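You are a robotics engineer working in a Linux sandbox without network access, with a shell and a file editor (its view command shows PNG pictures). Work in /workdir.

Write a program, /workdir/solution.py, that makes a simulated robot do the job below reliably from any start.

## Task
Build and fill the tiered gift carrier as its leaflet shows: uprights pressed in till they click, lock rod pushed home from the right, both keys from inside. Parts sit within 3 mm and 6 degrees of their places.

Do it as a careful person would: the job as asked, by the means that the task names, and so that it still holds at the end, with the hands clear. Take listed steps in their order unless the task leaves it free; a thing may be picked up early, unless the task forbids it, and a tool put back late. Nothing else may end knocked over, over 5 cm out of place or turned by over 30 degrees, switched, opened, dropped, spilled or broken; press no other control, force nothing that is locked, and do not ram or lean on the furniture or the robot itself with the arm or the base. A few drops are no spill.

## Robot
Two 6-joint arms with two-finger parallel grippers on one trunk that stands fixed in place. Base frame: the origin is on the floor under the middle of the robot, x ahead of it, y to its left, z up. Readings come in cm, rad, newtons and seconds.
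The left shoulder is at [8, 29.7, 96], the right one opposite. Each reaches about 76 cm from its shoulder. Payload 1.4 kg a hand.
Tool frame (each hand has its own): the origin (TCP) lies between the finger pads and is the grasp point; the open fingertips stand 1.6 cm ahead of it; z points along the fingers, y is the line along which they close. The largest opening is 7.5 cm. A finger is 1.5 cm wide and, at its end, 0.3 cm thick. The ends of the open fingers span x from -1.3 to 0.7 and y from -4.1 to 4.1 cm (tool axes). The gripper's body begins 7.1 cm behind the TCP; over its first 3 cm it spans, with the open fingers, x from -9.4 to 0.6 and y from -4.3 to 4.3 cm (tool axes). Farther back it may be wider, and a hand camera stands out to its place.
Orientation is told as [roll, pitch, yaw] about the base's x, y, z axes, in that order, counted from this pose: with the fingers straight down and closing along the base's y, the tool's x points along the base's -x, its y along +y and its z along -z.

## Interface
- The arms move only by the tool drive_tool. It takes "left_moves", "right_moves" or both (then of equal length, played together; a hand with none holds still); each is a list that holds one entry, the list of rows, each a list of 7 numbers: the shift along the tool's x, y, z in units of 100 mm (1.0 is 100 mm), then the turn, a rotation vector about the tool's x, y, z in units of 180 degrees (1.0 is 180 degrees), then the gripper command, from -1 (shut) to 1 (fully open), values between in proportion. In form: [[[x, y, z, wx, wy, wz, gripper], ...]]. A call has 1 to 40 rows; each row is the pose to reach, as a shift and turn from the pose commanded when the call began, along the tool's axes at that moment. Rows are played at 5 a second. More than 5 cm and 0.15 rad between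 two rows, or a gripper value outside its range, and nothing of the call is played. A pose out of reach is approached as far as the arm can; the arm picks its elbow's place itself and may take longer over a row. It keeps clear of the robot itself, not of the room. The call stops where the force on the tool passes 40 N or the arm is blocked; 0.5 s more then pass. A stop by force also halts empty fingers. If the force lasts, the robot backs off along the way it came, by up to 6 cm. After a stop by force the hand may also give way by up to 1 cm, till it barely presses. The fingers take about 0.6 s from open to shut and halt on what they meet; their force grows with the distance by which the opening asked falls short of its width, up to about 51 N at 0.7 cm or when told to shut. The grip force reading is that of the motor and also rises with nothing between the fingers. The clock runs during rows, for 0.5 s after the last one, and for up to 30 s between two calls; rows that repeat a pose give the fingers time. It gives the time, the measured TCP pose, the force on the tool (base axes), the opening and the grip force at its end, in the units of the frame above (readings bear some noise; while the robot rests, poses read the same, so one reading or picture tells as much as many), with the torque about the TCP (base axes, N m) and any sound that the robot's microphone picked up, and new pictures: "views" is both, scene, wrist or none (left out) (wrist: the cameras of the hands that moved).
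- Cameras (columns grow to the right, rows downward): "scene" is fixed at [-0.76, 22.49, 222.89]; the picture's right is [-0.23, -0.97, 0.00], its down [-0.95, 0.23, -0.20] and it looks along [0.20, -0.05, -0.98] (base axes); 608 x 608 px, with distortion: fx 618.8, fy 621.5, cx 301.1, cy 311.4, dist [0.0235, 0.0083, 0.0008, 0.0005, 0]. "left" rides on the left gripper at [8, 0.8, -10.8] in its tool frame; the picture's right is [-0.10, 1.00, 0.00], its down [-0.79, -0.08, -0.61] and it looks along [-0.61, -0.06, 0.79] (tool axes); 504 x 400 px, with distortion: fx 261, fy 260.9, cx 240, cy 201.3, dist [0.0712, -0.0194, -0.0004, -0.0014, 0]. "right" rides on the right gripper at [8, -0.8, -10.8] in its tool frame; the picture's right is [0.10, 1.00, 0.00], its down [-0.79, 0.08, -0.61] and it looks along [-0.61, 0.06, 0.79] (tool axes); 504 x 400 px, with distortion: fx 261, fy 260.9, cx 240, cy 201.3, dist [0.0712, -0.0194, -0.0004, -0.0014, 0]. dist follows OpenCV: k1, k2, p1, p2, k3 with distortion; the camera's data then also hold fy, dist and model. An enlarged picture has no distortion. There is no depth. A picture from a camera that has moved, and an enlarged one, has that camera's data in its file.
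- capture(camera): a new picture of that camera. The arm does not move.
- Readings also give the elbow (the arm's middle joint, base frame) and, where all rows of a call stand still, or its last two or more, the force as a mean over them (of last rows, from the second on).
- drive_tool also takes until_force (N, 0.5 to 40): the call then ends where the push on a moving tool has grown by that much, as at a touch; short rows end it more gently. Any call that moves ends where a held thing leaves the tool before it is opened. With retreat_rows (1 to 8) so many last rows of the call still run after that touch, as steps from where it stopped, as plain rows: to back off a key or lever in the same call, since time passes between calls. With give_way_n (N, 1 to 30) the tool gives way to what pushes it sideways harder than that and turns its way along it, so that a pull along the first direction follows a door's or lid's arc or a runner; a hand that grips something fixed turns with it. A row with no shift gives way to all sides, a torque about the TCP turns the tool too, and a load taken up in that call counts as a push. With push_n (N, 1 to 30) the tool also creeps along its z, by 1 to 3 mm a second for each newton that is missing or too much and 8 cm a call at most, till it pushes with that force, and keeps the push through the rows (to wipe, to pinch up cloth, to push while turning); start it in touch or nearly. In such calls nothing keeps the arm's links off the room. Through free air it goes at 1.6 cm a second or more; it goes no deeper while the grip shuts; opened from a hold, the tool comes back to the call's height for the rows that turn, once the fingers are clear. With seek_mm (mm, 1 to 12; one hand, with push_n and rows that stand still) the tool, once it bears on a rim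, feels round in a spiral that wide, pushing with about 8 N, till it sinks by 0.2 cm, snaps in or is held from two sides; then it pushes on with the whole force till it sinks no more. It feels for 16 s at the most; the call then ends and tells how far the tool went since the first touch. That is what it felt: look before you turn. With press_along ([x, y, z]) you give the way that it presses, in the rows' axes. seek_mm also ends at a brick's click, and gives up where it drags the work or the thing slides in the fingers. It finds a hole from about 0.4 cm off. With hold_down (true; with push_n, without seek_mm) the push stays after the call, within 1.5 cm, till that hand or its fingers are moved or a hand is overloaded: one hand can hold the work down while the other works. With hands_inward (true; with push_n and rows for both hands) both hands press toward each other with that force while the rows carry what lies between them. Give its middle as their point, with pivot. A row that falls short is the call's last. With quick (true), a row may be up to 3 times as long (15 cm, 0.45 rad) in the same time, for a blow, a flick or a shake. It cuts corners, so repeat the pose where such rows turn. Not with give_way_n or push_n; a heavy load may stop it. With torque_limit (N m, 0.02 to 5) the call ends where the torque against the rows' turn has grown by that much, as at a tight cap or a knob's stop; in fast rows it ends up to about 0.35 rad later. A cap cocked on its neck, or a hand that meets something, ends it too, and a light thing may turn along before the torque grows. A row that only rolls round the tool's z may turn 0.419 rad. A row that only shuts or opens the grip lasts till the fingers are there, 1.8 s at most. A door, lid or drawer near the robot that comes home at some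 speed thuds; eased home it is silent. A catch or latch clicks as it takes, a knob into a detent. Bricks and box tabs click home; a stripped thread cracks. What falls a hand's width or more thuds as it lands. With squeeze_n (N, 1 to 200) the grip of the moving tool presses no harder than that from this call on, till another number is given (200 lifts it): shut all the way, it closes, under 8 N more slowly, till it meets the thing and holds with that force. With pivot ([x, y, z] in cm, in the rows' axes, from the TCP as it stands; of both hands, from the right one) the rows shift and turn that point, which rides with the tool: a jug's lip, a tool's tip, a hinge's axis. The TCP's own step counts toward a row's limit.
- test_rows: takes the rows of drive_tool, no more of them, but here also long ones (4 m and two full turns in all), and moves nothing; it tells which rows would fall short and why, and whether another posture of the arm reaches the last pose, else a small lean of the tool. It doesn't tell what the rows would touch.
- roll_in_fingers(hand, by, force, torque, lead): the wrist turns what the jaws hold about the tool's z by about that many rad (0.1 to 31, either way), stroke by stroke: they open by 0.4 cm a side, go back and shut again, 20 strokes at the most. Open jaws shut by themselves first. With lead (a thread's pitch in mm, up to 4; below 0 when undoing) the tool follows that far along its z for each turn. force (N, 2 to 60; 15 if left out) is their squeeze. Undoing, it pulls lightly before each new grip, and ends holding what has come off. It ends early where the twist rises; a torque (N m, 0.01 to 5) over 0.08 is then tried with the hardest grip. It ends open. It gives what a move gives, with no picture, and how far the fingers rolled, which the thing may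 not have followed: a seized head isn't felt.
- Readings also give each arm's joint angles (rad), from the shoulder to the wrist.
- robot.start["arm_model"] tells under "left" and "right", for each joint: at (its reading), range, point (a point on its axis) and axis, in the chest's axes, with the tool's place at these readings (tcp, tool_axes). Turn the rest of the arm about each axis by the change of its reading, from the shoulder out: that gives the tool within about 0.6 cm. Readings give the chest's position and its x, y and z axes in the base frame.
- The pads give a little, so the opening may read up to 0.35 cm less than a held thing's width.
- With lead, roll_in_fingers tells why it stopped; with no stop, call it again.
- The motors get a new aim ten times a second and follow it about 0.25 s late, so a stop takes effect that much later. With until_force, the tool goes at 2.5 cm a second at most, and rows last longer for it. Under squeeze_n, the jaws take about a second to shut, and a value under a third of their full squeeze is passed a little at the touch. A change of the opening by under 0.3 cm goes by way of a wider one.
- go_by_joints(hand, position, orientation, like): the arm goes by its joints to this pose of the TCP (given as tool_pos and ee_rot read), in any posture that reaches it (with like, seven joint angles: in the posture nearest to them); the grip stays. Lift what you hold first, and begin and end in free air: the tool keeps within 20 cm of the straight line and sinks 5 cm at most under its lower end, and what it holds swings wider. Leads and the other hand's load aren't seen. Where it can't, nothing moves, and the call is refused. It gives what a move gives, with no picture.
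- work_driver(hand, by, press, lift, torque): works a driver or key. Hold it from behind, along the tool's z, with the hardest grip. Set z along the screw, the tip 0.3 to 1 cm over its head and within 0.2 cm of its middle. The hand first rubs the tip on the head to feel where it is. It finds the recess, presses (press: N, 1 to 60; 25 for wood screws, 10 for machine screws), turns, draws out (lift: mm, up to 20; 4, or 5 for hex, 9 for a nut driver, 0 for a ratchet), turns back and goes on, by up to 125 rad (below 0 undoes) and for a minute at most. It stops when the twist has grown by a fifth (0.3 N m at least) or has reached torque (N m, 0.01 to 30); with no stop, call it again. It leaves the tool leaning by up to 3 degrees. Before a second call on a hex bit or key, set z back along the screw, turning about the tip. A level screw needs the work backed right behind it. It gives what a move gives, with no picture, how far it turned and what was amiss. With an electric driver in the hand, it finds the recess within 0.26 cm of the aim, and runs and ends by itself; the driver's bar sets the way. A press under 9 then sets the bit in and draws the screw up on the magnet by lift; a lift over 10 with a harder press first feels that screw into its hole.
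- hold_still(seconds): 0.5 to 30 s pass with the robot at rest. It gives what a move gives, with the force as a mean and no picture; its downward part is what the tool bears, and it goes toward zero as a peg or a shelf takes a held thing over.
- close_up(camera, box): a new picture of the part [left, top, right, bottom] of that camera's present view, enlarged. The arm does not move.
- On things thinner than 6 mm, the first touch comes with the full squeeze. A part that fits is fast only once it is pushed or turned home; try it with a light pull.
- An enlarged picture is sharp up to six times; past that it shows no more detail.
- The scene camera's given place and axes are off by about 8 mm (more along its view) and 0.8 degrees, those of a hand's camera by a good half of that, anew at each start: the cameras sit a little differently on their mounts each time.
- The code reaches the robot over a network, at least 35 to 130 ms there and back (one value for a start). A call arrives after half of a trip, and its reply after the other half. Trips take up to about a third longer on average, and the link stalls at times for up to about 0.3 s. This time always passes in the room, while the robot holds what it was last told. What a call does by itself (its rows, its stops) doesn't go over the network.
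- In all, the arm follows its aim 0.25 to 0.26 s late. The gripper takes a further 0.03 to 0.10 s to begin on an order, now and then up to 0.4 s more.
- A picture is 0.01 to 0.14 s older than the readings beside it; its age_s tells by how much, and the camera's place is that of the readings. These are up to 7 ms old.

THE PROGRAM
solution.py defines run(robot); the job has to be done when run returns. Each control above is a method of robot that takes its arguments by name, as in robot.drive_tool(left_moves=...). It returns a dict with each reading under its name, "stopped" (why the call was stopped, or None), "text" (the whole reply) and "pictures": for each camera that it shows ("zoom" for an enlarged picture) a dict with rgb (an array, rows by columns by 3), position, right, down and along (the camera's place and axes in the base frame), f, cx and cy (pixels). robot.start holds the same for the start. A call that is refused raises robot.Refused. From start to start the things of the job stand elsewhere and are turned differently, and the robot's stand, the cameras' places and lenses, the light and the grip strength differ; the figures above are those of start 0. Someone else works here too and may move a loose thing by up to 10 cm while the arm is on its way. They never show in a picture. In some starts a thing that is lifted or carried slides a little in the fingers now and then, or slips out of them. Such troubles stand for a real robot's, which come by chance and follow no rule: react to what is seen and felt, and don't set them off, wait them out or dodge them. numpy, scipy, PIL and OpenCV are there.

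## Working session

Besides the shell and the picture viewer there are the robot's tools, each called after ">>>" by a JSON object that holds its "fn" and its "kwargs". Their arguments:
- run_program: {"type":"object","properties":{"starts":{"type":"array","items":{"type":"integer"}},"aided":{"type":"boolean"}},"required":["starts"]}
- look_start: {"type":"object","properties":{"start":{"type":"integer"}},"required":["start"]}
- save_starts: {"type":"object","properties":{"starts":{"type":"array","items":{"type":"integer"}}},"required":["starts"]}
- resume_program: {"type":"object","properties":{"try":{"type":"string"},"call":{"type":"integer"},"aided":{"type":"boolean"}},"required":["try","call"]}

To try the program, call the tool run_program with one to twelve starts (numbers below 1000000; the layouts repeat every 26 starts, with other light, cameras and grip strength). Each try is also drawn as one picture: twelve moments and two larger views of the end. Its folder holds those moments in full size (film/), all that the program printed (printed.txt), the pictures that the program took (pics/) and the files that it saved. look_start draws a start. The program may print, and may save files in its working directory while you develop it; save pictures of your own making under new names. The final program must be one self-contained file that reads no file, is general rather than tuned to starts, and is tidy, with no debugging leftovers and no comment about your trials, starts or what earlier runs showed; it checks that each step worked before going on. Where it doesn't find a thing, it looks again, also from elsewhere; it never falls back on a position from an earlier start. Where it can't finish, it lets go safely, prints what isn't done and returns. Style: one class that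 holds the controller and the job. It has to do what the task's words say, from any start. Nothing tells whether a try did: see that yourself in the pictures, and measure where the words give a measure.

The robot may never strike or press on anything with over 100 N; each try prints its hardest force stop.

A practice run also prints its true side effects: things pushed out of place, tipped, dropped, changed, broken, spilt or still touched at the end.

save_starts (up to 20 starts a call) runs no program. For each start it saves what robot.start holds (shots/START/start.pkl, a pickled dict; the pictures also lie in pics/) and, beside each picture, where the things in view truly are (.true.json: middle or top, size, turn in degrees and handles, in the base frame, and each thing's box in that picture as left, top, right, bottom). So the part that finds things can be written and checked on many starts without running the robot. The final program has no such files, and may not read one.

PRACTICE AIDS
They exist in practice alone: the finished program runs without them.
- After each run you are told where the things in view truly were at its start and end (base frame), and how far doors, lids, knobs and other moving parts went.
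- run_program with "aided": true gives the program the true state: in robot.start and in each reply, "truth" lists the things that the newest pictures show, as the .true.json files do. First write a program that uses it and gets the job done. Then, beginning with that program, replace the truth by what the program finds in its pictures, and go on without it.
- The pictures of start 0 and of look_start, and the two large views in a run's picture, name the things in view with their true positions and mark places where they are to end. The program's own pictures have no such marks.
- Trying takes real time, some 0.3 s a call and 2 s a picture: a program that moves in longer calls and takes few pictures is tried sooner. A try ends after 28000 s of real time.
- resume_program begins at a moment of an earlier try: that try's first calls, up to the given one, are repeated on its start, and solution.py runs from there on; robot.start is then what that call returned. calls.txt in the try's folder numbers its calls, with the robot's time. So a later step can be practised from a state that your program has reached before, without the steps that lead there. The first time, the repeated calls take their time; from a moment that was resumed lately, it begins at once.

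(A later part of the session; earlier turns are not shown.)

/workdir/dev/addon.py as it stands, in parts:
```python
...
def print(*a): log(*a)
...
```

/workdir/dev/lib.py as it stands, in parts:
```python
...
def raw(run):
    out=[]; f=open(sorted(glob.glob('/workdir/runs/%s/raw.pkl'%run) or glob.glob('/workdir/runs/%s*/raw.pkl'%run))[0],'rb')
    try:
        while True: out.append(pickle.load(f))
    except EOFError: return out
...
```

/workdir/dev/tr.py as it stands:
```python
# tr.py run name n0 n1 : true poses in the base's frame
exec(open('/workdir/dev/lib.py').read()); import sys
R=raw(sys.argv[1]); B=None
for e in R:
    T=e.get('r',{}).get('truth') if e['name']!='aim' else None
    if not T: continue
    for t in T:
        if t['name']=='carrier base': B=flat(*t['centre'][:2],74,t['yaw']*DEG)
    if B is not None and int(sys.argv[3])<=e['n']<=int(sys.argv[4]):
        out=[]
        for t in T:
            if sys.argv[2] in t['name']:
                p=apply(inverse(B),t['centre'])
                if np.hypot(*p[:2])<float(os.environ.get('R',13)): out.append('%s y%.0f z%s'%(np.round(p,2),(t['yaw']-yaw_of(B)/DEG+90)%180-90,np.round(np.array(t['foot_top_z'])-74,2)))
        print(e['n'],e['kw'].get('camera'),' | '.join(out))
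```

View /workdir/runs/029_start63/film.png

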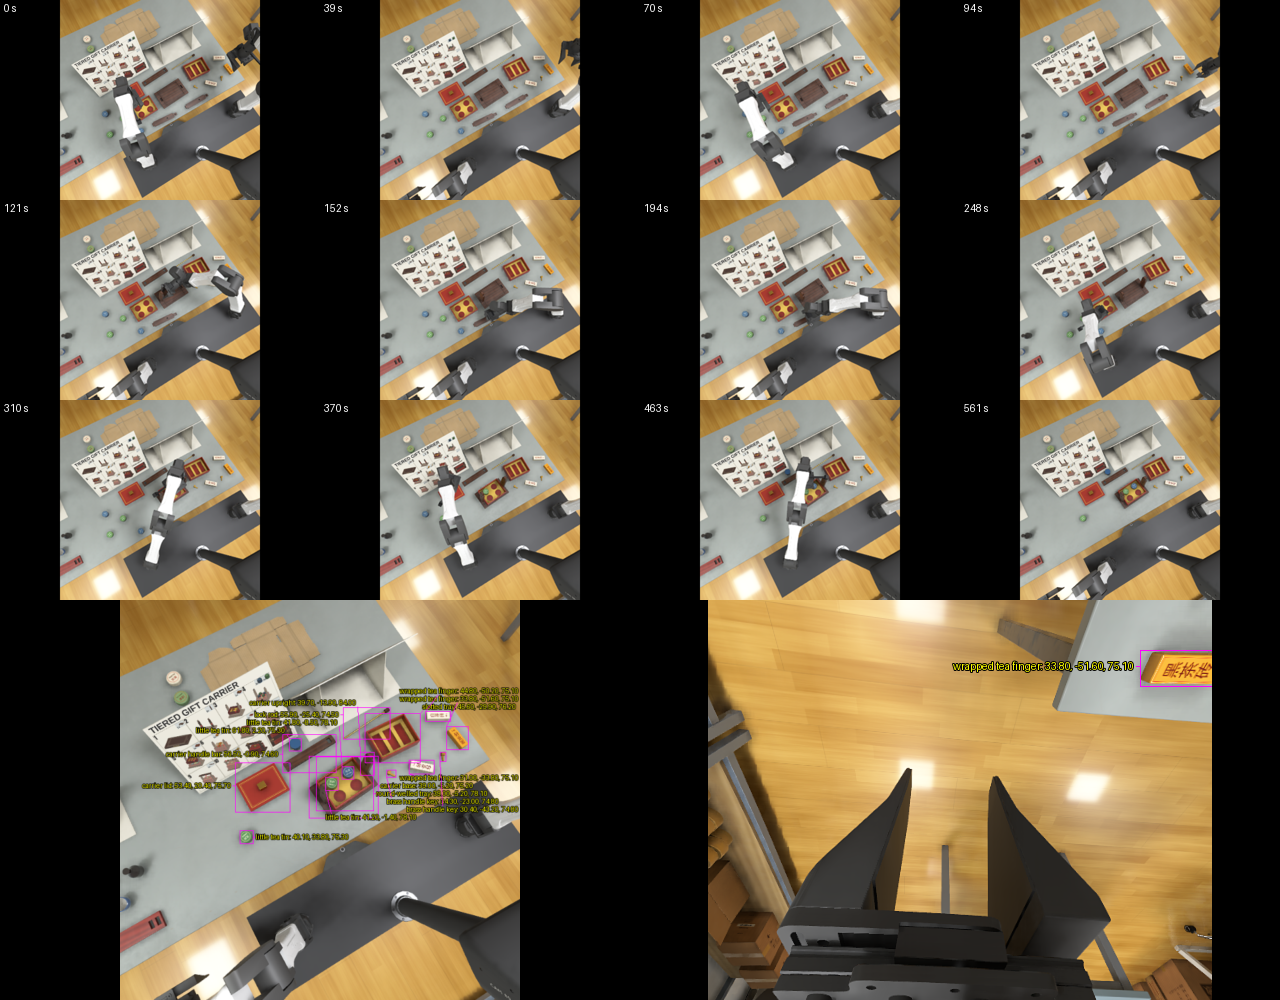

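```bash
cd /workdir && ./l2 029_start63 68 95 | grep -v "^[0-9]* >travel\|^ \[" | cut -c1-170 | head -40; echo; ./l2 029_start60 108 128 | grep -v "^[0-9]* >travel\|^ \[" | cut -c1-170 | head -40; R=99 python3 dev/tr.py 029_start60 round 110 125
```

```text
68 mv r 4 lead [.03 .13 .06] F [-0.5 -1.5 0.5] 
69 see right f266 0.2s base.94/63(0.6) upr.78/95(0.9) rou.97/61(1.1) tin.99/7(1.8) tin1.00/18(1.4)
69 see right f266 0.1s base.89/61(0.7) upr.86/93(1.2) rou.97/61(1.1) tin.99/7(1.6) tin1.00/17(1.3)
70 mv r 2 lead [-.05 .08 -.07] F [-1. -0.9 0.4] 
71 mv r 1 lead [-.15 -.04 -.21] F [0.8 0.7 1. ] 
72 mv r 1 lead [-.12 -.14 -.25] F [-0.7 -0.6 1. ] 
72 <reach_for [[ .74 -0. .67 -5.8 ]
73 mv r 1 lead [-.12 -.15 -.27] F [-0.4 0.5 1. ] squeeze_n 
74 mv r 4 lead [.09 .27 .38] F [ 0.3 0. -0.3] 
75 see right f266 0.3s base.92/51(0.7) upr.21/83(0.0) rou.98/94(1.1)
75 see right f266 0.1s base.92/51(0.7) upr.21/83(0.0) rou.98/94(1.1)
75 SETBACK it has shifted in the jaws
75 SETBACK it has shifted in the jaws
75 >recover
75 >withdraw right
76 mv r 5 lead [.00 .00 .00] F [-0.6 -1.1 0.3] stopped in row 1 (right hand): the 
76 SETBACK stopped in row 1 (right hand): the 
76 >overview
77 see scene f990 0.5s base.92/458(0.0) upr.50/44(0.0) upr.85/67(0.0) rou.95/477(0.0) tin.92/78(0.1) tin.59/16(0.2) slo.98/478(0.0) fin.86/55(0.1) fin.95/76(0.0) lid.99/2
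77 see scene f990 0.5s base.92/458(0.0) upr.50/44(0.0) upr.85/67(0.0) rou.95/477(0.0) tin.92/78(0.1) tin.59/16(0.2) slo.98/478(0.0) fin.86/55(0.1) fin.95/76(0.0) lid.99/2
78 see scene f990 0.4s base.92/458(0.0) upr.54/44(0.0) upr.84/67(0.0) rou.95/477(0.0) tin.92/78(0.0) tin.64/16(0.2) slo.98/478(0.0) fin.87/55(0.0) fin.94/76(0.0) lid.99/2
78 see scene f990 0.4s base.92/458(0.0) upr.54/44(0.0) upr.84/67(0.0) rou.95/477(0.0) tin.92/78(0.0) tin.64/16(0.2) slo.98/478(0.0) fin.87/55(0.0) fin.94/76(0.0) lid.99/2
81 see scene f1133 0.3s base.94/350(0.0) slo.97/548(0.0) fin.92/85(0.1) fin.95/87(0.0) fin.95/78(0.0) rod1.00/106(0.0) bar.97/24(0.0) key.96/34(0.0) key.93/40(0.1)
81 see scene f1092 0.4s base.92/506(0.0) upr.45/48(0.0) upr.90/74(0.0) rou.95/523(0.0) tin.89/85(0.0) tin.89/95(0.0) slo.98/445(0.0) fin.63/4(0.0) lid.99/426(0.0) rod1.00
81 see scene f1092 0.4s base.92/506(0.0) upr.45/48(0.0) upr.90/74(0.0) rou.95/523(0.0) tin.89/85(0.0) tin.89/95(0.0) slo.98/445(0.0) fin.63/4(0.0) lid.99/426(0.0) rod1.00
81 see scene f1055 0.2s base.83/7(0.0) upr.44/7(0.0) rou.95/474(0.0) tin.91/96(0.1) tin.98/94(0.1) tin.93/83(0.1) tin.88/92(0.1) lid.99/411(0.0) bar.97/92(0.0)
81 >put_away right
81 SETBACK no hand gets there
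81 SETBACK no hand gets there
81 >recover
82 mv r 1 lead [.01 -.02 -.02] F [-0.8 -0.8 -0.1] 
82 >withdraw right
83 mv r 5 lead [-.04 -.15 .07] F [-0.2 0.2 -1.1] 
83 >overview
87 mv r 61 lead [-.19 .03 .12] F [-0.8 0.3 -0.7] 
88 see scene f990 0.2s base.93/525(0.0) upr.82/67(0.0) rou.95/477(0.0) tin.95/78(0.0) tin.64/16(0.1) slo.97/478(0.0) fin.85/55(0.0) fin.89/76(0.0) lid.99/296(0.0) rod1.00
89 see scene f990 0.3s base.93/525(0.0) upr.82/67(0.0) rou.95/477(0.0) tin.94/78(0.0) tin.66/17(0.1) slo.97/478(0.0) fin.85/55(0.0) fin.89/76(0.0) lid.99/296(0.0) rod1.00
92 see scene f1138 0.4s base.95/427(0.0) slo.98/550(0.0) fin.93/86(0.0) fin.87/88(0.0) fin.96/78(0.0) rod1.00/107(0.0) bar.93/22(0.0) key.97/34(0.0) key.94/40(0.0)
92 see scene f1092 0.2s base.92/580(0.0) upr.86/74(0.0) rou.95/523(0.0) tin.93/85(0.0) tin.89/95(0.0) slo.97/445(0.0) fin.79/4(0.0) lid.99/426(0.0) rod1.00/102(0.0) bar.9
92 see scene f1055 0.1s base.82/7(0.0) rou.94/474(0.0) tin.93/96(0.1) tin.98/94(0.1) tin.95/83(0.0) tin.90/92(0.0) lid.99/411(0.0) bar.97/92(0.0)

108 see left f266 0.3s base.79/86(1.4) upr.82/45(1.1) rou.95/475(1.0) lid.89/193(1.5) rod1.00/14(2.3) bar.87/121(1.8) key.95/15(1.9)
109 see left f306 0.4s base.82/99(0.1) upr.73/51(0.1) rou.96/495(0.1) lid.95/205(0.2) rod1.00/16(0.2) bar.80/139(0.1) key.93/17(0.3)
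110 mv l 4 lead [-.06 -.16 -.13] F [-1.5 0.3 1. ] 
111 see left f266 0.5s base.85/55(0.6) upr.79/29(0.6) rou.94/446(0.6) lid.92/91(0.7) rod1.00/14(0.9) bar.86/127(0.8)
112 mv l 3 lead [-.13 -.17 -.16] F [-0.6 -0.3 1.1] 
112 <reach_for [[-.91 0. -.41 1.36]
113 mv l 1 lead [-.03 -.13 -.10] F [0.2 1.1 1.3] squeeze_n 
114 mv l 3 lead [.42 -.15 .29] F [ 0.7 -0.4 -0.6] 
115 see left f266 0.5s upr.80/31(1.3) rou.20/419(0.0) lid.82/12(1.1) rod1.00/11(2.0) bar.95/122(1.5) key.99/11(2.0)
115 see left f266 0.2s upr.76/51(1.4) rou.97/408(22.1) lid.90/101(1.4) rod1.00/11(2.2) bar.94/124(1.7) key.99/12(2.2)
115 RETHOUGHT round
115 >insert round round-welled tray
116 mv l 32 lead [.00 .00 .00] F [-0.8 -0.4 -0.7] stopped in row 1 (left hand): the 
116 SETBACK stopped in row 1 (left hand): the 
116 SETBACK stopped in row 1 (left hand): the 
116 SETBACK stopped in row 1 (left hand): the 
116 >recover
117 mv l 1 lead [.02 -.02 -.02] F [ 0.3 0.3 -0.1] 
117 >overview
119 mv l 40 lead [-.13 -.22 .24] F [-0.4 0.8 0.1] 
120 see scene f1367 0.2s base.91/514(0.0) upr.87/79(0.1) upr.88/83(0.0) tin.96/76(0.1) tin.90/34(0.1) slo.97/486(0.0) fin.87/76(0.0) fin.96/23(0.2) lid.98/392(0.0) rod1.0
121 see scene f1367 0.3s base.90/513(0.0) upr.87/79(0.0) upr.87/83(0.0) tin.95/76(0.0) tin.95/34(0.1) slo.98/486(0.0) fin.86/76(0.0) fin.96/23(0.1) lid.98/392(0.0) rod1.0
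124 see scene f1519 0.2s base.93/176(0.0) upr.86/92(0.0) slo.98/540(0.0) fin.83/85(0.0) fin.91/85(0.2) fin.97/81(0.0) rod1.00/104(0.0) key.94/37(0.0) key.93/39(0.1)
124 see scene f1461 0.4s base.91/549(0.0) upr.87/85(0.1) upr.88/89(0.0) slo.98/520(0.0) fin.84/82(0.0) fin.96/33(0.0) lid.99/316(0.0) rod1.00/100(0.0) bar.97/200(0.0) key
124 see scene f1398 0.1s base.89/282(0.0) upr.85/81(0.0) tin.97/92(0.1) tin.98/94(0.2) tin.98/92(0.1) tin.95/94(0.1) lid.99/405(0.0) bar.93/80(0.0)
124 see scene f1461 0.1s rou.98/497(0.0)
124 >search_table
124 plan ('left', 'cost 2.42', '', 'w', .45, 'z', '[-.04 -.74 -.67]')
124 >take round
124 >reach_for round
125 mv l 1 lead [-.12 -.19 .12] F [0.3 0.5 0.3] 
127 mv l 38 lead [.08 -.10 -.11] F [-1.3 -0.3 -0.4] 
128 see left f266 1.3s base.87/107(1.3) upr.94/41(1.2) upr1.00/21(1.3) rou.96/338(1.4) slo.93/15(1.5) fin.80/6(1.4) lid.86/302(1.2) rod1.00/13(1.6) bar.95/79(1.4)
110 None [-21.9   -3.27   2.2 ] y2 z[0.  4.5]
111 left [-21.9   -3.27   2.2 ] y2 z[0.  4.5]
112 None [-21.9   -3.27   2.2 ] y2 z[0.  4.5]
113 None [-21.9   -3.27   2.2 ] y2 z[0.  4.5]
114 None [-21.68  -3.76   2.3 ] y0 z[0.  4.5]
115 left [-21.68  -3.76   2.2 ] y0 z[0.  4.5]
116 None [-21.68  -3.76   2.2 ] y0 z[0.  4.5]
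117 None [-21.68  -3.76   2.2 ] y0 z[0.  4.5]
118 None [-21.68  -3.76   2.2 ] y0 z[0.  4.5]
119 None [-21.68  -3.76   2.2 ] y0 z[0.  4.5]
120 scene [-21.68  -3.76   2.2 ] y0 z[0.  4.5]
121 scene [-21.68  -3.76   2.2 ] y0 z[0.  4.5]
122 scene [-21.68  -3.76   2.2 ] y0 z[0.  4.5]
123 scene [-21.68  -3.76   2.2 ] y0 z[0.  4.5]
124 scene [-21.68  -3.76   2.2 ] y0 z[0.  4.5]
125 None [-21.68  -3.76   2.2 ] y0 z[0.  4.5]
```

```bash
cd /workdir && ./l2 029_start60 448 525 | grep -v "^[0-9]* >travel\|^ \[" | grep -vE "^[0-9]+ mv" | cut -c1-190 | head -70;  R=9 python3 dev/tr.py 029_start60 finger 455 520 | cut -c1-220
```

```text
449 <reach_for [[-0. .91 -.41 .72]
452 see right f350 0.2s fin.90/114(1.0) key.82/5(0.2)
452 >insert finger middle tea finger
455 see right f349 0.4s upr.92/132(1.7) upr.91/91(1.3) slo.91/394(1.5) fin.89/100(1.6) fin.99/99(2.0) fin.48/114(0.0) lid.95/68(2.4)
455 see right f349 0.4s upr.92/132(1.7) upr.91/91(1.3) slo.92/388(1.5) fin.88/103(1.6) fin.99/99(2.0) fin.83/127(3.2) lid.95/68(2.4)
455 RETHOUGHT finger
455 >line_up right middle tea finger [-.00 .00 11.70] 
456 >watch right 
457 see scene f2929 0.8s base.90/302(0.6) upr.87/155(0.6) upr.90/18(0.6) rou.87/105(0.5) slo.87/368(0.6) fin.98/115(0.6) fin.97/34(0.7) fin.77/93(2.1) lid.98/16(0.0) bar.
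458 see right f266 0.7s upr.93/165(0.9) upr.88/157(0.5) rou.86/6(0.6) slo.92/414(0.7) fin.97/74(0.8) fin.95/90(0.5) fin.74/106(1.0) lid.96/167(1.0) rod1.00/13(0.9)
458 see right f266 0.5s upr.93/165(0.9) upr.87/157(0.5) rou.86/6(0.6) slo.92/412(0.7) fin.97/74(0.8) fin.94/90(0.5) fin.72/107(1.1) lid.96/167(1.1) rod1.00/13(0.9)
458 ERR finger [.04 -.01 .30] sd [.02 .03 .03] world [-.06 -.62 .28]
458 off [.36 .23 -.29][-.25 .07 .41] 
458 >line_up right middle tea finger [-.00 .00 8.00] 
459 >watch right 
460 see scene f2991 0.2s base.90/312(0.0) upr.86/157(0.0) upr.98/6(0.0) rou.87/111(0.0) slo.89/329(0.0) fin.98/117(0.0) fin.97/29(0.0) fin.78/90(0.3) lid.98/10(0.0) bar.9
461 see right f266 1.0s base.98/17(0.5) upr.92/142(0.4) upr.90/108(0.4) rou.92/55(0.5) slo.85/431(0.4) fin.91/79(0.4) fin.95/88(0.5) fin.74/88(0.3) lid.97/126(0.4) rod1.0
461 see right f266 1.6s base.98/17(0.5) upr.92/142(0.4) upr.90/108(0.4) rou.92/55(0.5) slo.85/432(0.4) fin.91/79(0.4) fin.95/88(0.5) fin.91/85(2.5) lid.97/126(0.4) rod1.0
461 RETHOUGHT finger
461 ERR finger [.01 -.05 .05] sd [.02 .07 .06] world [-.09 -.58 .03]
462 >watch right 
463 see scene f3012 0.3s base.91/326(0.0) upr.86/158(0.0) rou.87/116(0.0) slo.90/324(0.0) fin.97/118(0.0) fin.98/23(0.0) fin.94/79(2.3) lid.98/10(0.0) bar.99/139(0.0)
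464 see right f266 0.6s base1.00/5(1.4) upr.93/140(1.4) upr.92/117(1.4) rou.84/43(1.4) slo.91/424(1.4) fin.91/84(1.4) fin.97/80(1.4) fin.85/83(0.7) lid.93/99(1.9) rod1.00
464 ERR finger [.01 .01 -.03] sd [.01 .02 .02] world [-.03 -.60 -.05]
464 off [-.19 -.32 -.42][.16 -.32 -.29] 
464 >advance right [44.26 4.30 84.28] 
473 <advance True
473 >watch right 
474 see scene f3014 0.7s base.90/333(0.0) upr.87/158(0.1) rou.87/115(0.0) slo.88/316(0.1) fin.98/118(0.1) fin.99/23(0.0) fin.65/45(0.2) lid.98/10(0.0) bar.99/144(0.0)
474 see scene f3014 0.6s base.90/333(0.0) upr.86/158(0.0) rou.87/117(0.0) slo.87/313(0.1) fin.98/118(0.1) fin.99/23(0.0) fin.96/47(2.2) lid.98/10(0.0) bar.99/144(0.0)
474 RETHOUGHT arm
475 see right f266 0.5s base.99/14(1.4) upr.89/130(1.3) upr.92/100(1.5) rou.90/60(1.4) slo.92/423(1.3) fin.89/69(1.3) fin.99/81(1.4) fin.78/72(0.6) lid.97/109(1.2) rod1.0
475 see right f266 0.4s base.99/15(1.4) upr.89/130(1.5) upr.92/100(1.4) rou.74/58(1.4) slo.93/423(1.3) fin.98/70(1.4) fin.99/80(1.3) fin.89/72(2.6) lid.97/109(2.3) rod1.0
475 RETHOUGHT finger
475 ERR finger [.07 .17 -.22] sd [.02 .09 .06] world [.12 -.67 -.23]
475 >let_go right base [44.67 4.32 80.68]
476 >withdraw right
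477 >confirm middle tea finger
479 >examine right middle tea finger
480 see right f438 0.5s base.96/169(2.6) upr.95/78(2.5) upr.93/59(2.2) rou.97/108(2.5) slo.96/476(2.4) fin.90/96(2.5) fin.98/93(2.3) fin.90/93(4.1) lid.96/104(3.4)
480 see right f438 0.1s fin.97/101(7.6)
481 see scene f3776 0.3s base.88/303(0.0) upr.88/184(0.0) rou.84/123(0.0) slo.86/311(0.0) fin.97/122(0.0) fin.85/15(0.0) fin.53/33(0.0) bar1.00/67(0.0)
481 see scene f3776 0.2s fin.86/32(2.4)
481 <examine True
481 misfit [-.10 .19 .39]tilt .90 yaw 0.0
481 SETBACK it does not sit in its place
481 SETBACK it does not sit in its place
481 >recover
481 >overview
485 see scene f1367 0.3s base.96/280(0.0) upr.90/79(0.0) upr.87/63(0.0) rou.81/94(0.0) slo.87/413(0.0) fin.98/53(0.0) fin.98/53(0.0) fin.97/56(0.1) lid.92/392(0.0) rod1.0
486 see scene f1367 0.2s base.96/280(0.0) upr.88/79(0.0) upr.88/63(0.0) rou.83/94(0.0) slo.88/413(0.0) fin.99/53(0.0) fin.98/53(0.0) fin.96/56(0.0) lid.92/392(0.0) rod1.0
489 see scene f1523 0.1s base.98/98(0.0) upr.87/70(0.0) rou.75/36(0.0) slo.88/130(0.0) fin.97/25(0.0) rod1.00/104(0.0) key.93/37(0.0) key.93/39(0.0)
489 see scene f1461 0.5s base.95/299(0.0) upr.87/85(0.0) upr.89/67(0.0) rou.84/101(0.0) slo.87/442(0.0) fin.98/57(0.0) fin.98/57(0.0) fin.97/60(0.0) lid.93/320(0.0) rod1.
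489 see scene f1398 0.2s base.93/162(0.0) upr.88/81(0.0) rou.89/46(0.0) slo.88/222(0.0) fin.98/54(0.0) fin.96/9(0.0) fin.98/43(0.0) lid.91/405(0.0) bar.93/81(0.0)
489 >search_table
489 plan ('left', 'cost .50', '', 'w', 2.97, 'z', '[.40 .00 -.92]')
489 >take finger
489 >reach_for finger
494 see left f266 0.6s base.99/7(0.9) upr.90/157(0.6) upr.86/150(0.8) rou.89/47(0.8) slo.89/434(0.7) fin.98/71(0.6) fin.94/73(0.8) fin.98/74(0.8) lid.73/248(1.2) rod1.00/
495 see left f429 0.5s base.60/3(0.2) upr.96/41(0.2) upr.87/87(0.2) rou.90/49(0.2) slo.89/427(0.2) fin.95/104(0.2) fin.96/108(0.2) fin.94/108(0.3) lid.89/30(0.3) rod.40/1
497 see left f383 1.5s base.76/4(2.4) upr.98/30(2.3) upr.69/65(2.5) rou.87/54(2.4) slo.88/382(2.4) fin.84/98(2.3) fin.93/88(2.5) fin.85/101(2.4) lid.81/5(2.6)
501 <reach_for [[-0. .95 -.31 .56]
502 >insert finger middle tea finger
502 >line_up left middle tea finger [.00 .00 8.00] 
503 >watch left 
504 see scene f2984 0.2s base.86/172(0.0) upr.89/157(0.0) upr.92/106(0.0) rou.75/51(0.0) slo.85/196(0.0) fin.91/57(0.0) fin.86/8(0.0) lid.98/11(0.0) bar.98/164(0.0)
505 see left f266 0.6s base.99/5(0.5) upr.78/131(0.6) upr.88/133(0.7) rou.74/46(0.5) slo.91/437(0.6) fin.87/89(0.6) fin.93/78(0.6) fin.81/109(0.3) lid.82/126(0.6) rod.78/
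505 ERR finger [.07 .21 -.07] sd [.03 .08 .07] world [.17 -.67 -.08]
505 off [-.09 .10 .34][.15 .28 .01] 
505 >advance left [44.28 4.32 83.64] 
455 right [-4.7  -0.06  7.8 ] y1 z[6.7 8.9] | [ 0.1 -0.1 12.4] y0 z[11.2 13.6] | [ 4.5  -0.04  7.8 ] y1 z[6.7 8.9]
456 None [-4.7  -0.06  7.8 ] y1 z[6.7 8.9] | [-0.39 -0.21 12.2 ] y1 z[10.8 13.7] | [ 4.5  -0.04  7.8 ] y1 z[6.7 8.9]
457 scene [-4.7  -0.06  7.8 ] y1 z[6.7 8.9] | [-0.39 -0.21 12.2 ] y1 z[10.8 13.7] | [ 4.5  -0.04  7.8 ] y1 z[6.7 8.9]
458 right [-4.7  -0.06  7.8 ] y1 z[6.7 8.9] | [-0.39 -0.21 12.2 ] y1 z[10.7 13.6] | [ 4.5  -0.04  7.8 ] y1 z[6.7 8.9]
459 None [-4.7  -0.06  7.8 ] y1 z[6.7 8.9] | [ 0.  -0.1  8.9] y0 z[ 7.5 10.3] | [ 4.5  -0.04  7.8 ] y1 z[6.7 8.9]
460 scene [-4.7  -0.06  7.8 ] y1 z[6.7 8.9] | [ 0.  -0.1  8.9] y0 z[ 7.5 10.3] | [ 4.5  -0.04  7.8 ] y1 z[6.7 8.9]
461 right [-4.7  -0.06  7.8 ] y1 z[6.7 8.9] | [ 0.  -0.1  8.9] y0 z[ 7.5 10.3] | [ 4.5  -0.04  7.8 ] y1 z[6.7 8.9]
462 None [-4.7  -0.06  7.8 ] y1 z[6.7 8.9] | [0.09 0.3  8.7 ] y0 z[7.5 9.9] | [ 4.5  -0.04  7.8 ] y1 z[6.7 8.9]
463 scene [-4.7  -0.06  7.8 ] y1 z[6.7 8.9] | [0.09 0.3  8.7 ] y0 z[7.5 9.9] | [ 4.5  -0.04  7.8 ] y1 z[6.7 8.9]
464 right [-4.7  -0.06  7.8 ] y1 z[6.7 8.9] | [0.19 0.31 8.7 ] y0 z[7.5 9.8] | [ 4.5  -0.04  7.8 ] y1 z[6.7 8.9]
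465 None [-4.7  -0.06  7.8 ] y1 z[6.7 8.9] | [0.09 0.2  8.6 ] y0 z[7.5 9.7] | [ 4.5  -0.04  7.8 ] y1 z[6.7 8.9]
466 None [-4.7  -0.06  7.8 ] y1 z[6.7 8.9] | [-0.01  0.2   8.6 ] y0 z[7.5 9.7] | [ 4.5  -0.04  7.8 ] y1 z[6.7 8.9]
467 None [-4.7  -0.06  7.8 ] y1 z[6.7 8.9] | [-0.01  0.2   8.6 ] y0 z[7.5 9.7] | [ 4.5  -0.04  7.8 ] y1 z[6.7 8.9]
468 None [-4.7  -0.06  7.8 ] y1 z[6.7 8.9] | [-0.1  0.1  8.2] y1 z[6.7 9.7] | [ 4.5  -0.04  7.8 ] y1 z[6.7 8.9]
469 None [-4.7  -0.06  7.8 ] y1 z[6.7 8.9] | [-0.1  0.1  8.2] y1 z[6.7 9.7] | [ 4.5  -0.04  7.8 ] y1 z[6.7 8.9]
470 None [-4.7  -0.06  7.8 ] y1 z[6.7 8.9] | [-0.2   0.09  8.2 ] y1 z[6.7 9.7] | [ 4.5  -0.04  7.8 ] y1 z[6.7 8.9]
471 None [-4.7  -0.06  7.8 ] y1 z[6.7 8.9] | [-0.2   0.09  8.2 ] y0 z[6.7 9.7] | [ 4.5  -0.04  7.8 ] y1 z[6.7 8.9]
472 None [-4.7  -0.06  7.8 ] y1 z[6.7 8.9] | [-0.2   0.09  8.2 ] y0 z[6.7 9.7] | [ 4.5  -0.04  7.8 ] y1 z[6.7 8.9]
473 None [-4.7  -0.06  7.8 ] y1 z[6.7 8.9] | [-0.2   0.09  8.2 ] y0 z[6.7 9.7] | [ 4.5  -0.04  7.8 ] y1 z[6.7 8.9]
474 scene [-4.7  -0.06  7.8 ] y1 z[6.7 8.9] | [-0.2   0.09  8.2 ] y0 z[6.7 9.7] | [ 4.5  -0.04  7.8 ] y1 z[6.7 8.9]
475 right [-4.7  -0.06  7.8 ] y1 z[6.7 8.9] | [-0.2   0.09  8.2 ] y0 z[6.7 9.7] | [ 4.5  -0.04  7.8 ] y1 z[6.7 8.9]
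476 None [-4.7  -0.06  7.8 ] y1 z[6.7 8.9] | [-0.2   0.09  8.2 ] y0 z[6.7 9.7] | [ 4.5  -0.04  7.8 ] y1 z[6.7 8.9]
477 None [-4.7  -0.06  7.8 ] y1 z[6.7 8.9] | [-0.2   0.09  8.2 ] y0 z[6.7 9.7] | [ 4.5  -0.04  7.8 ] y1 z[6.7 8.9]
478 None [-4.7  -0.06  7.8 ] y1 z[6.7 8.9] | [-0.2   0.09  8.2 ] y0 z[6.7 9.7] | [ 4.5  -0.04  7.8 ] y1 z[6.7 8.9]
479 None [-4.7  -0.06  7.8 ] y1 z[6.7 8.9] | [-0.2   0.09  8.2 ] y0 z[6.7 9.7] | [ 4.5  -0.04  7.8 ] y1 z[6.7 8.9]
480 right [-4.7  -0.06  7.8 ] y1 z[6.7 8.9] | [-0.2   0.09  8.2 ] y0 z[6.7 9.7] | [ 4.5  -0.04  7.8 ] y1 z[6.7 8.9]
481 scene [-4.7  -0.06  7.8 ] y1 z[6.7 8.9] | [-0.2   0.09  8.2 ] y0 z[6.7 9.7] | [ 4.5  -0.04  7.8 ] y1 z[6.7 8.9]
482 None [-4.7  -0.06  7.8 ] y1 z[6.7 8.9] | [-0.2   0.09  8.2 ] y0 z[6.7 9.7] | [ 4.5  -0.04  7.8 ] y1 z[6.7 8.9]
483 None [-4.7  -0.06  7.8 ] y1 z[6.7 8.9] | [-0.2   0.09  8.2 ] y0 z[6.7 9.7] | [ 4.5  -0.04  7.8 ] y1 z[6.7 8.9]
484 None [-4.7  -0.06  7.8 ] y1 z[6.7 8.9] | [-0.2   0.09  8.2 ] y0 z[6.7 9.7] | [ 4.5  -0.04  7.8 ] y1 z[6.7 8.9]
485 scene [-4.7  -0.06  7.8 ] y1 z[6.7 8.9] | [-0.2   0.09  8.2 ] y0 z[6.7 9.7] | [ 4.5  -0.04  7.8 ] y1 z[6.7 8.9]
486 scene [-4.7  -0.06  7.8 ] y1 z[6.7 8.9] | [-0.2   0.09  8.2 ] y0 z[6.7 9.7] | [ 4.5  -0.04  7.8 ] y1 z[6.7 8.9]
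487 scene [-4.7  -0.06  7.8 ] y1 z[6.7 8.9] | [-0.2   0.09  8.2 ] y0 z[6.7 9.7] | [ 4.5  -0.04  7.8 ] y1 z[6.7 8.9]
488 scene [-4.7  -0.06  7.8 ] y1 z[6.7 8.9] | [-0.2   0.09  8.2 ] y0 z[6.7 9.7] | [ 4.5  -0.04  7.8 ] y1 z[6.7 8.9]
489 scene [-4.7  -0.06  7.8 ] y1 z[6.7 8.9] | [-0.2   0.09  8.2 ] y0 z[6.7 9.7] | [ 4.5  -0.04  7.8 ] y1 z[6.7 8.9]
490 None [-4.7  -0.06  7.8 ] y1 z[6.7 8.9] | [-0.2   0.09  8.2 ] y0 z[6.7 9.7] | [ 4.5  -0.04  7.8 ] y1 z[6.7 8.9]
491 None [-4.7  -0.06  7.8 ] y1 z[6.7 8.9] | [-0.2   0.09  8.2 ] y0 z[6.7 9.7] | [ 4.5  -0.04  7.8 ] y1 z[6.7 8.9]
492 None [-4.7  -0.06  7.8 ] y1 z[6.7 8.9] | [-0.2   0.09  8.2 ] y0 z[6.7 9.7] | [ 4.5  -0.04  7.8 ] y1 z[6.7 8.9]
493 None [-4.7  -0.06  7.8 ] y1 z[6.7 8.9] | [-0.2   0.09  8.2 ] y0 z[6.7 9.7] | [ 4.5  -0.04  7.8 ] y1 z[6.7 8.9]
494 left [-4.7  -0.06  7.8 ] y1 z[6.7 8.9] | [-0.2   0.09  8.2 ] y0 z[6.7 9.7] | [ 4.5  -0.04  7.8 ] y1 z[6.7 8.9]
495 left [-4.7  -0.06  7.8 ] y1 z[6.7 8.9] | [-0.2   0.09  8.2 ] y0 z[6.7 9.7] | [ 4.5  -0.04  7.8 ] y1 z[6.7 8.9]
496 None [-4.7  -0.06  7.8 ] y1 z[6.7 8.9] | [-0.2   0.09  8.2 ] y0 z[6.7 9.7] | [ 4.5  -0.04  7.8 ] y1 z[6.7 8.9]
497 left [-4.7  -0.06  7.8 ] y1 z[6.7 8.9] | [-0.2   0.09  8.2 ] y0 z[6.7 9.7] | [ 4.5  -0.04  7.8 ] y1 z[6.7 8.9]
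498 None [-4.7  -0.06  7.8 ] y1 z[6.7 8.9] | [-0.2   0.09  8.2 ] y0 z[6.7 9.7] | [ 4.5  -0.04  7.8 ] y1 z[6.7 8.9]
499 None [-4.7  -0.06  7.8 ] y1 z[6.7 8.9] | [-0.2   0.09  8.2 ] y0 z[6.7 9.7] | [ 4.5  -0.04  7.8 ] y1 z[6.7 8.9]
500 None [-4.7  -0.06  7.8 ] y1 z[6.7 8.9] | [-0.2   0.09  8.2 ] y0 z[6.7 9.7] | [ 4.5  -0.04  7.8 ] y1 z[6.7 8.9]
501 None [-4.7  -0.06  7.8 ] y1 z[6.7 8.9] | [-0.2   0.09  8.2 ] y0 z[6.7 9.7] | [ 4.5  -0.04  7.8 ] y1 z[6.7 8.9]
502 None [-4.7  -0.06  7.8 ] y1 z[6.7 8.9] | [-0.2   0.09  8.2 ] y1 z[6.7 9.7] | [ 4.4  -0.05  7.8 ] y1 z[6.7 8.9]
503 None [-4.7  -0.06  7.8 ] y1 z[6.7 8.9] | [ 0.01 -0.3   9.5 ] y0 z[ 8.3 10.6] | [ 4.4  -0.05  7.8 ] y1 z[6.7 8.9]
504 scene [-4.7  -0.06  7.8 ] y1 z[6.7 8.9] | [ 0.01 -0.3   9.5 ] y0 z[ 8.3 10.6] | [ 4.4  -0.05  7.8 ] y1 z[6.7 8.9]
505 left [-4.7  -0.06  7.8 ] y1 z[6.7 8.9] | [ 0.01 -0.3   9.5 ] y0 z[ 8.3 10.6] | [ 4.4  -0.05  7.8 ] y1 z[6.7 8.9]
506 None [-4.7  -0.06  7.8 ] y1 z[6.7 8.9] | [ 0.01 -0.3   9.1 ] y0 z[ 8.  10.3] | [ 4.4  -0.05  7.8 ] y1 z[6.7 8.9]
507 None [-4.7  -0.06  7.8 ] y1 z[6.7 8.9] | [0.  0.  8.7] y0 z[7.5 9.9] | [ 4.4  -0.05  7.8 ] y1 z[6.7 8.9]
508 None [-4.7  -0.06  7.8 ] y1 z[6.7 8.9] | [-0.1 -0.1  7.9] y0 z[6.7 9.1] | [ 4.4  -0.05  7.8 ] y1 z[6.7 8.9]
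509 scene [-4.7  -0.06  7.8 ] y1 z[6.7 8.9] | [-0.1 -0.1  7.9] y0 z[6.7 9.1] | [ 4.4  -0.05  7.8 ] y1 z[6.7 8.9]
510 left [-4.7  -0.06  7.8 ] y0 z[6.7 8.9] | [-0.1 -0.1  7.9] y0 z[6.7 9.1] | [ 4.4  -0.05  7.8 ] y1 z[6.7 8.9]
511 None [-4.7  -0.06  7.8 ] y0 z[6.7 8.9] | [-0.1 -0.1  7.8] y1 z[6.7 8.9] | [ 4.4  -0.05  7.8 ] y1 z[6.7 8.9]
512 None [-4.7  -0.06  7.8 ] y0 z[6.7 8.9] | [-0.1 -0.1  7.8] y1 z[6.7 8.9] | [ 4.4  -0.05  7.8 ] y1 z[6.7 8.9]
513 None [-4.7  -0.06  7.8 ] y0 z[6.7 8.9] | [-0.1 -0.1  7.8] y1 z[6.7 8.9] | [ 4.4  -0.05  7.8 ] y1 z[6.7 8.9]
514 None [-4.7  -0.06  7.8 ] y0 z[6.7 8.9] | [-0.1 -0.1  7.8] y1 z[6.7 8.9] | [ 4.4  -0.05  7.8 ] y1 z[6.7 8.9]
515 left [-4.7  -0.06  7.8 ] y0 z[6.7 8.9] | [-0.1 -0.1  7.8] y1 z[6.7 8.9] | [ 4.4  -0.05  7.8 ] y1 z[6.7 8.9]
516 scene [-4.7  -0.06  7.8 ] y0 z[6.7 8.9] | [-0.1 -0.1  7.8] y1 z[6.7 8.9] | [ 4.4  -0.05  7.8 ] y1 z[6.7 8.9]
517 None [-4.7  -0.06  7.8 ] y0 z[6.7 8.9] | [-0.1 -0.1  7.8] y1 z[6.7 8.9] | [ 4.4  -0.05  7.8 ] y1 z[6.7 8.9]
518 None [-4.7  -0.06  7.8 ] y0 z[6.7 8.9] | [-0.1 -0.1  7.8] y1 z[6.7 8.9] | [ 4.4  -0.05  7.8 ] y1 z[6.7 8.9]
519 None [-4.7  -0.06  7.8 ] y0 z[6.7 8.9] | [-0.1 -0.1  7.8] y1 z[6.7 8.9] | [ 4.4  -0.05  7.8 ] y1 z[6.7 8.9]
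520 left [-4.7  -0.06  7.8 ] y0 z[6.7 8.9] | [-0.1 -0.1  7.8] y1 z[6.7 8.9] | [ 4.4  -0.05  7.8 ] y1 z[6.7 8.9]
```

```bash
cd /workdir && python3 - <<'E'
exec(open('/workdir/dev/lib.py').read())
for run,h,a,b in (('029_start63','right',73,84),('029_start60','left',113,118),('029_start63','left',229,234)):
    for e in raw(run):
        if e['name']=='drive_tool' and a<=e['n']<=b:
            r=e['r']; print(run,e['n'],'t',r['time'],'op',r[h+'_opening'],'gf',r[h+'_grasp_force'],'z',r[h+'_tool_pos'][2],r.get('heard'),(r['stopped'] or '')[:70])
E
R=99 python3 dev/tr.py 029_start63 upright 73 77 | cut -c1-150;  R=99 python3 dev/tr.py 029_start63 tin 231 234 | cut -c1-250; grep -l "left the tool" runs/02*/log.txt; grep -c "held thing\|hand): the " runs/02[5-9]*/log.txt | grep -v ":0"
```

```text
029_start63 73 t 149.2 op 3.52 gf 59.6 z 76.75 None 
029_start63 74 t 150.6 op 3.63 gf 0.1 z 79.11 None 
029_start63 76 t 151.8 op 0.0 gf 45.5 z 79.16 None stopped in row 1 (right hand): the held thing left the tool; the comma
029_start63 82 t 157.4 op 4.3 gf 0.1 z 79.18 None 
029_start63 83 t 159.1 op 4.3 gf 0.2 z 81.74 None 
029_start63 84 t 163.8 op 4.3 gf 0.0 z 83.5 None 
029_start60 113 t 213.0 op 0.47 gf 58.5 z 78.05 None 
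029_start60 114 t 214.1 op 0.86 gf 0.1 z 80.66 None 
029_start60 116 t 216.8 op 0.0 gf 43.7 z 80.67 None stopped in row 1 (left hand): the held thing left the tool; the comman
029_start60 117 t 218.0 op 1.09 gf 0.0 z 80.69 None 
029_start60 118 t 222.7 op 1.09 gf 0.0 z 89.76 None 
029_start63 229 t 378.1 op 4.07 gf 20.9 z 77.54 None 
029_start63 230 t 379.5 op 4.07 gf 21.5 z 79.8 None 
029_start63 232 t 385.2 op 1.27 gf 0.1 z 93.77 thud stopped in row 20 (left hand): the held thing left the tool; the comma
029_start63 233 t 386.6 op 4.85 gf 0.0 z 93.77 None 
029_start63 234 t 391.4 op 4.85 gf 0.1 z 95.27 None 
73 None [-15.06 -12.64   0.6 ] y-56 z[0.  1.2]
74 None [-14.6  -13.08   1.  ] y44 z[0.1 1.8]
75 right [-14.61 -13.28   0.7 ] y38 z[0.  1.3]
76 None [-14.61 -13.28   0.6 ] y51 z[0.  1.2]
77 scene [-14.61 -13.28   0.6 ] y51 z[0.  1.2]
231 left [-3.59  2.52  4.1 ] y-45 z[2.8 5.4] | [-47.46  13.99   3.6 ] y-29 z[2.2 4.9] | [-33.19  -9.94   1.3 ] y76 z[0.  2.6] | [-38.76   4.49   1.3 ] y6 z[0.  2.6]
232 None [-3.59  2.52  4.1 ] y-45 z[2.8 5.4] | [-5.38 23.36  1.3 ] y-37 z[0.  2.6] | [-33.19  -9.94   1.3 ] y76 z[0.  2.6] | [-38.76   4.49   1.3 ] y6 z[0.  2.6]
233 None [-3.59  2.52  4.1 ] y-45 z[2.8 5.4] | [-5.38 23.36  1.3 ] y-37 z[0.  2.6] | [-33.19  -9.94   1.3 ] y76 z[0.  2.6] | [-38.76   4.49   1.3 ] y6 z[0.  2.6]
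234 None [-3.59  2.52  4.1 ] y-45 z[2.8 5.4] | [-5.38 23.36  1.3 ] y-37 z[0.  2.6] | [-33.19  -9.94   1.3 ] y76 z[0.  2.6] | [-38.76   4.49   1.3 ] y6 z[0.  2.6]
runs/027_start9/log.txt
runs/028_start2/log.txt
runs/029_start60/log.txt
runs/029_start63/log.txt
runs/027_start2/log.txt:4
runs/027_start9/log.txt:9
runs/028_start2/log.txt:26
runs/029_start60/log.txt:5
runs/029_start63/log.txt:7
```

```bash
cd /workdir; cat src/d_fit.py | head -120
```

```text
# ---------------------------------------------------------------- fitting shapes to pictures

BINS = 8


def camera_frame(picture):
    axes = np.array([picture['right'], picture['down'], picture['along']], float).T
    return pose(picture['position'], Rotation.from_matrix(axes).as_matrix())


def lens_of(picture):
    return Record(f=picture['f'], centre=np.array([picture['cx'], picture['cy']]),
                  size=np.array(np.shape(picture['rgb'])[1::-1]))


def make_view(picture, frame):
    """A picture with its camera and its colour gradients."""
    rgb = np.asarray(picture['rgb'])
    tone = cv2.GaussianBlur(np.log(rgb.astype(np.float32) + 25), (0, 0), 0.9)
    return Record(rgb=rgb, tone=tone, frame=frame, maps={}, **vars(lens_of(picture)),
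                  slopes=[cv2.Sobel(tone, cv2.CV_32F, dx, 1 - dx, scale=1 / 8) for dx in (1, 0)])


def project(view, points):
    local = apply(inverse(view.frame), points)
    return view.f * local[..., :2] / np.maximum(local[..., 2:], 0.5) + view.centre, local[..., 2]


def in_picture(view, points, margin=3):
    pixels, depth = project(view, points)
    return (depth > 3) & (pixels > margin).all(-1) & (pixels < view.size - 1 - margin).all(-1)


def pixel_rates(view, points):
    """How the points' pixels move (n, 2, 6) under a twist."""
    local = apply(inverse(view.frame), points)
    axes = view.frame[:3, :3].T
    shift = view.f / local[:, 2, None, None] * (axes[:2] - (local[:, :2] / local[:, 2:])[..., None] * axes[2])
    return np.concatenate([shift, np.cross(points[:, None], shift)], axis=2)


def hidden(eye, points, bodies):
    """Which points lie behind one of the bodies (shape, pose), seen from the eye; its own housing aside."""
    result = np.zeros(len(points), bool)
    for shape, frame in bodies:
        back = inverse(frame)
        start = apply(back, eye)
        rays = apply(back, points) - start
        reach = np.clip(rays @ (shape.middle - start) / (rays * rays).sum(1), 0, 1)
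        near = np.flatnonzero(np.linalg.norm(start + reach[:, None] * rays - shape.middle, axis=1) < shape.radius)
        for planes in shape.solids if len(near) else ():
            heights = planes[:, :3] @ start + planes[:, 3] + 0.02
            if heights.max() > 2.5:
                rates = rays[near] @ planes[:, :3].T + 1e-9
                cuts = -heights / rates
                enters, leaves = np.where(rates < 0, cuts, 0).max(1), np.where(rates > 0, cuts, 1).min(1)
                result[near] |= np.maximum(enters, 0) < np.minimum(leaves, 1)
    return result


def visible_edges(view, bodies, others, margin=3):
    """Samples of the bodies' edges that the view shows, each weighted by its length in the picture."""
    eye, found = view.frame[:3, 3], [np.zeros((0, 7))]
    for number, (shape, frame) in enumerate(bodies):
        sight = apply(inverse(frame), eye) - shape.points
        sight /= np.linalg.norm(sight, axis=1)[:, None]
        first, second = ((normal * sight).sum(1) for normal in shape.normals)
        shown = np.where(shape.sharp, np.maximum(first, second) > 0.12, first * second < 0)
        shown &= np.abs((shape.steps * sight).sum(1)) < 0.997 * np.linalg.norm(shape.steps, axis=1)
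        found.append(np.c_[apply(frame, shape.points[shown]), shape.steps[shown] @ frame[:3, :3].T,
                           np.full(shown.sum(), number)])
    found = np.vstack(found)
    found = found[in_picture(view, found[:, :3], margin)]
    found = found[~hidden(eye, found[:, :3], list(bodies) + list(others))]
    rates = pixel_rates(view, found[:, :3])
    along = (rates[..., :3] @ found[:, 3:6, None])[..., 0]
    lengths = np.linalg.norm(along, axis=1)
    return Record(points=found[:, :3], pixels=project(view, found[:, :3])[0], rates=rates, owner=found[:, 6].astype(int),
                  normals=along[:, ::-1] * (-1, 1) / lengths[:, None], weight=np.minimum(lengths / 4, 1))


def edge_maps(view, blur):
    """Per direction, how much edge lies within about `blur` pixels of each place."""
    if 'sharp' not in view.maps:
        gx, gy = view.slopes
        xx, xy, yy = (cv2.GaussianBlur(cv2.transform(a * b, np.ones((1, 3), np.float32)), (0, 0), 0.8)
                      for a, b in ((gx, gx), (gx, gy), (gy, gy)))
        view.maps['sharp'] = []
        for angle in np.arange(BINS) * math.pi / BINS:
            c, s = math.cos(angle), math.sin(angle)
            across = np.sqrt(np.maximum(c * c * xx + 2 * c * s * xy + s * s * yy, 0))
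            along = np.sqrt(np.maximum(xx + yy - across * across, 0))
            excess = np.maximum(across - 2 * along, 0) ** 2
            view.maps['sharp'].append(excess / (excess + 0.04 ** 2))
    if blur not in view.maps:
        step = max(1, blur // 2)
        maps = []
        for sharp in view.maps['sharp']:
            small = cv2.resize(sharp, None, fx=1 / step, fy=1 / step, interpolation=cv2.INTER_AREA)
            near, around = (cv2.GaussianBlur(small, (0, 0), size / step) for size in (blur, 2 * blur + 3))
            maps.append(np.pad((near - 0.7 * around) * math.hypot(1, blur / 1.5), 1))
        view.maps[blur] = np.array(maps), step
    return view.maps[blur]


def edge_steps(view, edges, reach):
    """For each sample, the distance along its normal to the likeliest edge, and that edge's strength."""
    offsets = np.arange(-math.ceil(2 * reach) - 1, math.ceil(2 * reach) + 1.1, 0.5)
    normals, sums = edges.normals[:, None], 0
    for side in (-2, 0, 2):
        spots = edges.pixels[:, None] + offsets[:, None] * normals + side * normals[..., ::-1] * (1, -1)
        sums = sums + sum(cv2.remap(slope, spots.astype(np.float32), None, cv2.INTER_CUBIC) * normals[..., k, None]
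                          for k, slope in enumerate(view.slopes))
    strength = np.linalg.norm(sums, axis=2) / 3
    before, here, after = strength[:, :-2], strength[:, 1:-1], strength[:, 2:]
    worth = ((here > before) & (here >= after)) * here / (here + 0.1) * np.exp(-0.5 * (offsets[1:-1] / reach) ** 2)
    rows, best = np.arange(len(worth)), worth.argmax(1)
    before, here, after = before[rows, best], here[rows, best], after[rows, best]
```

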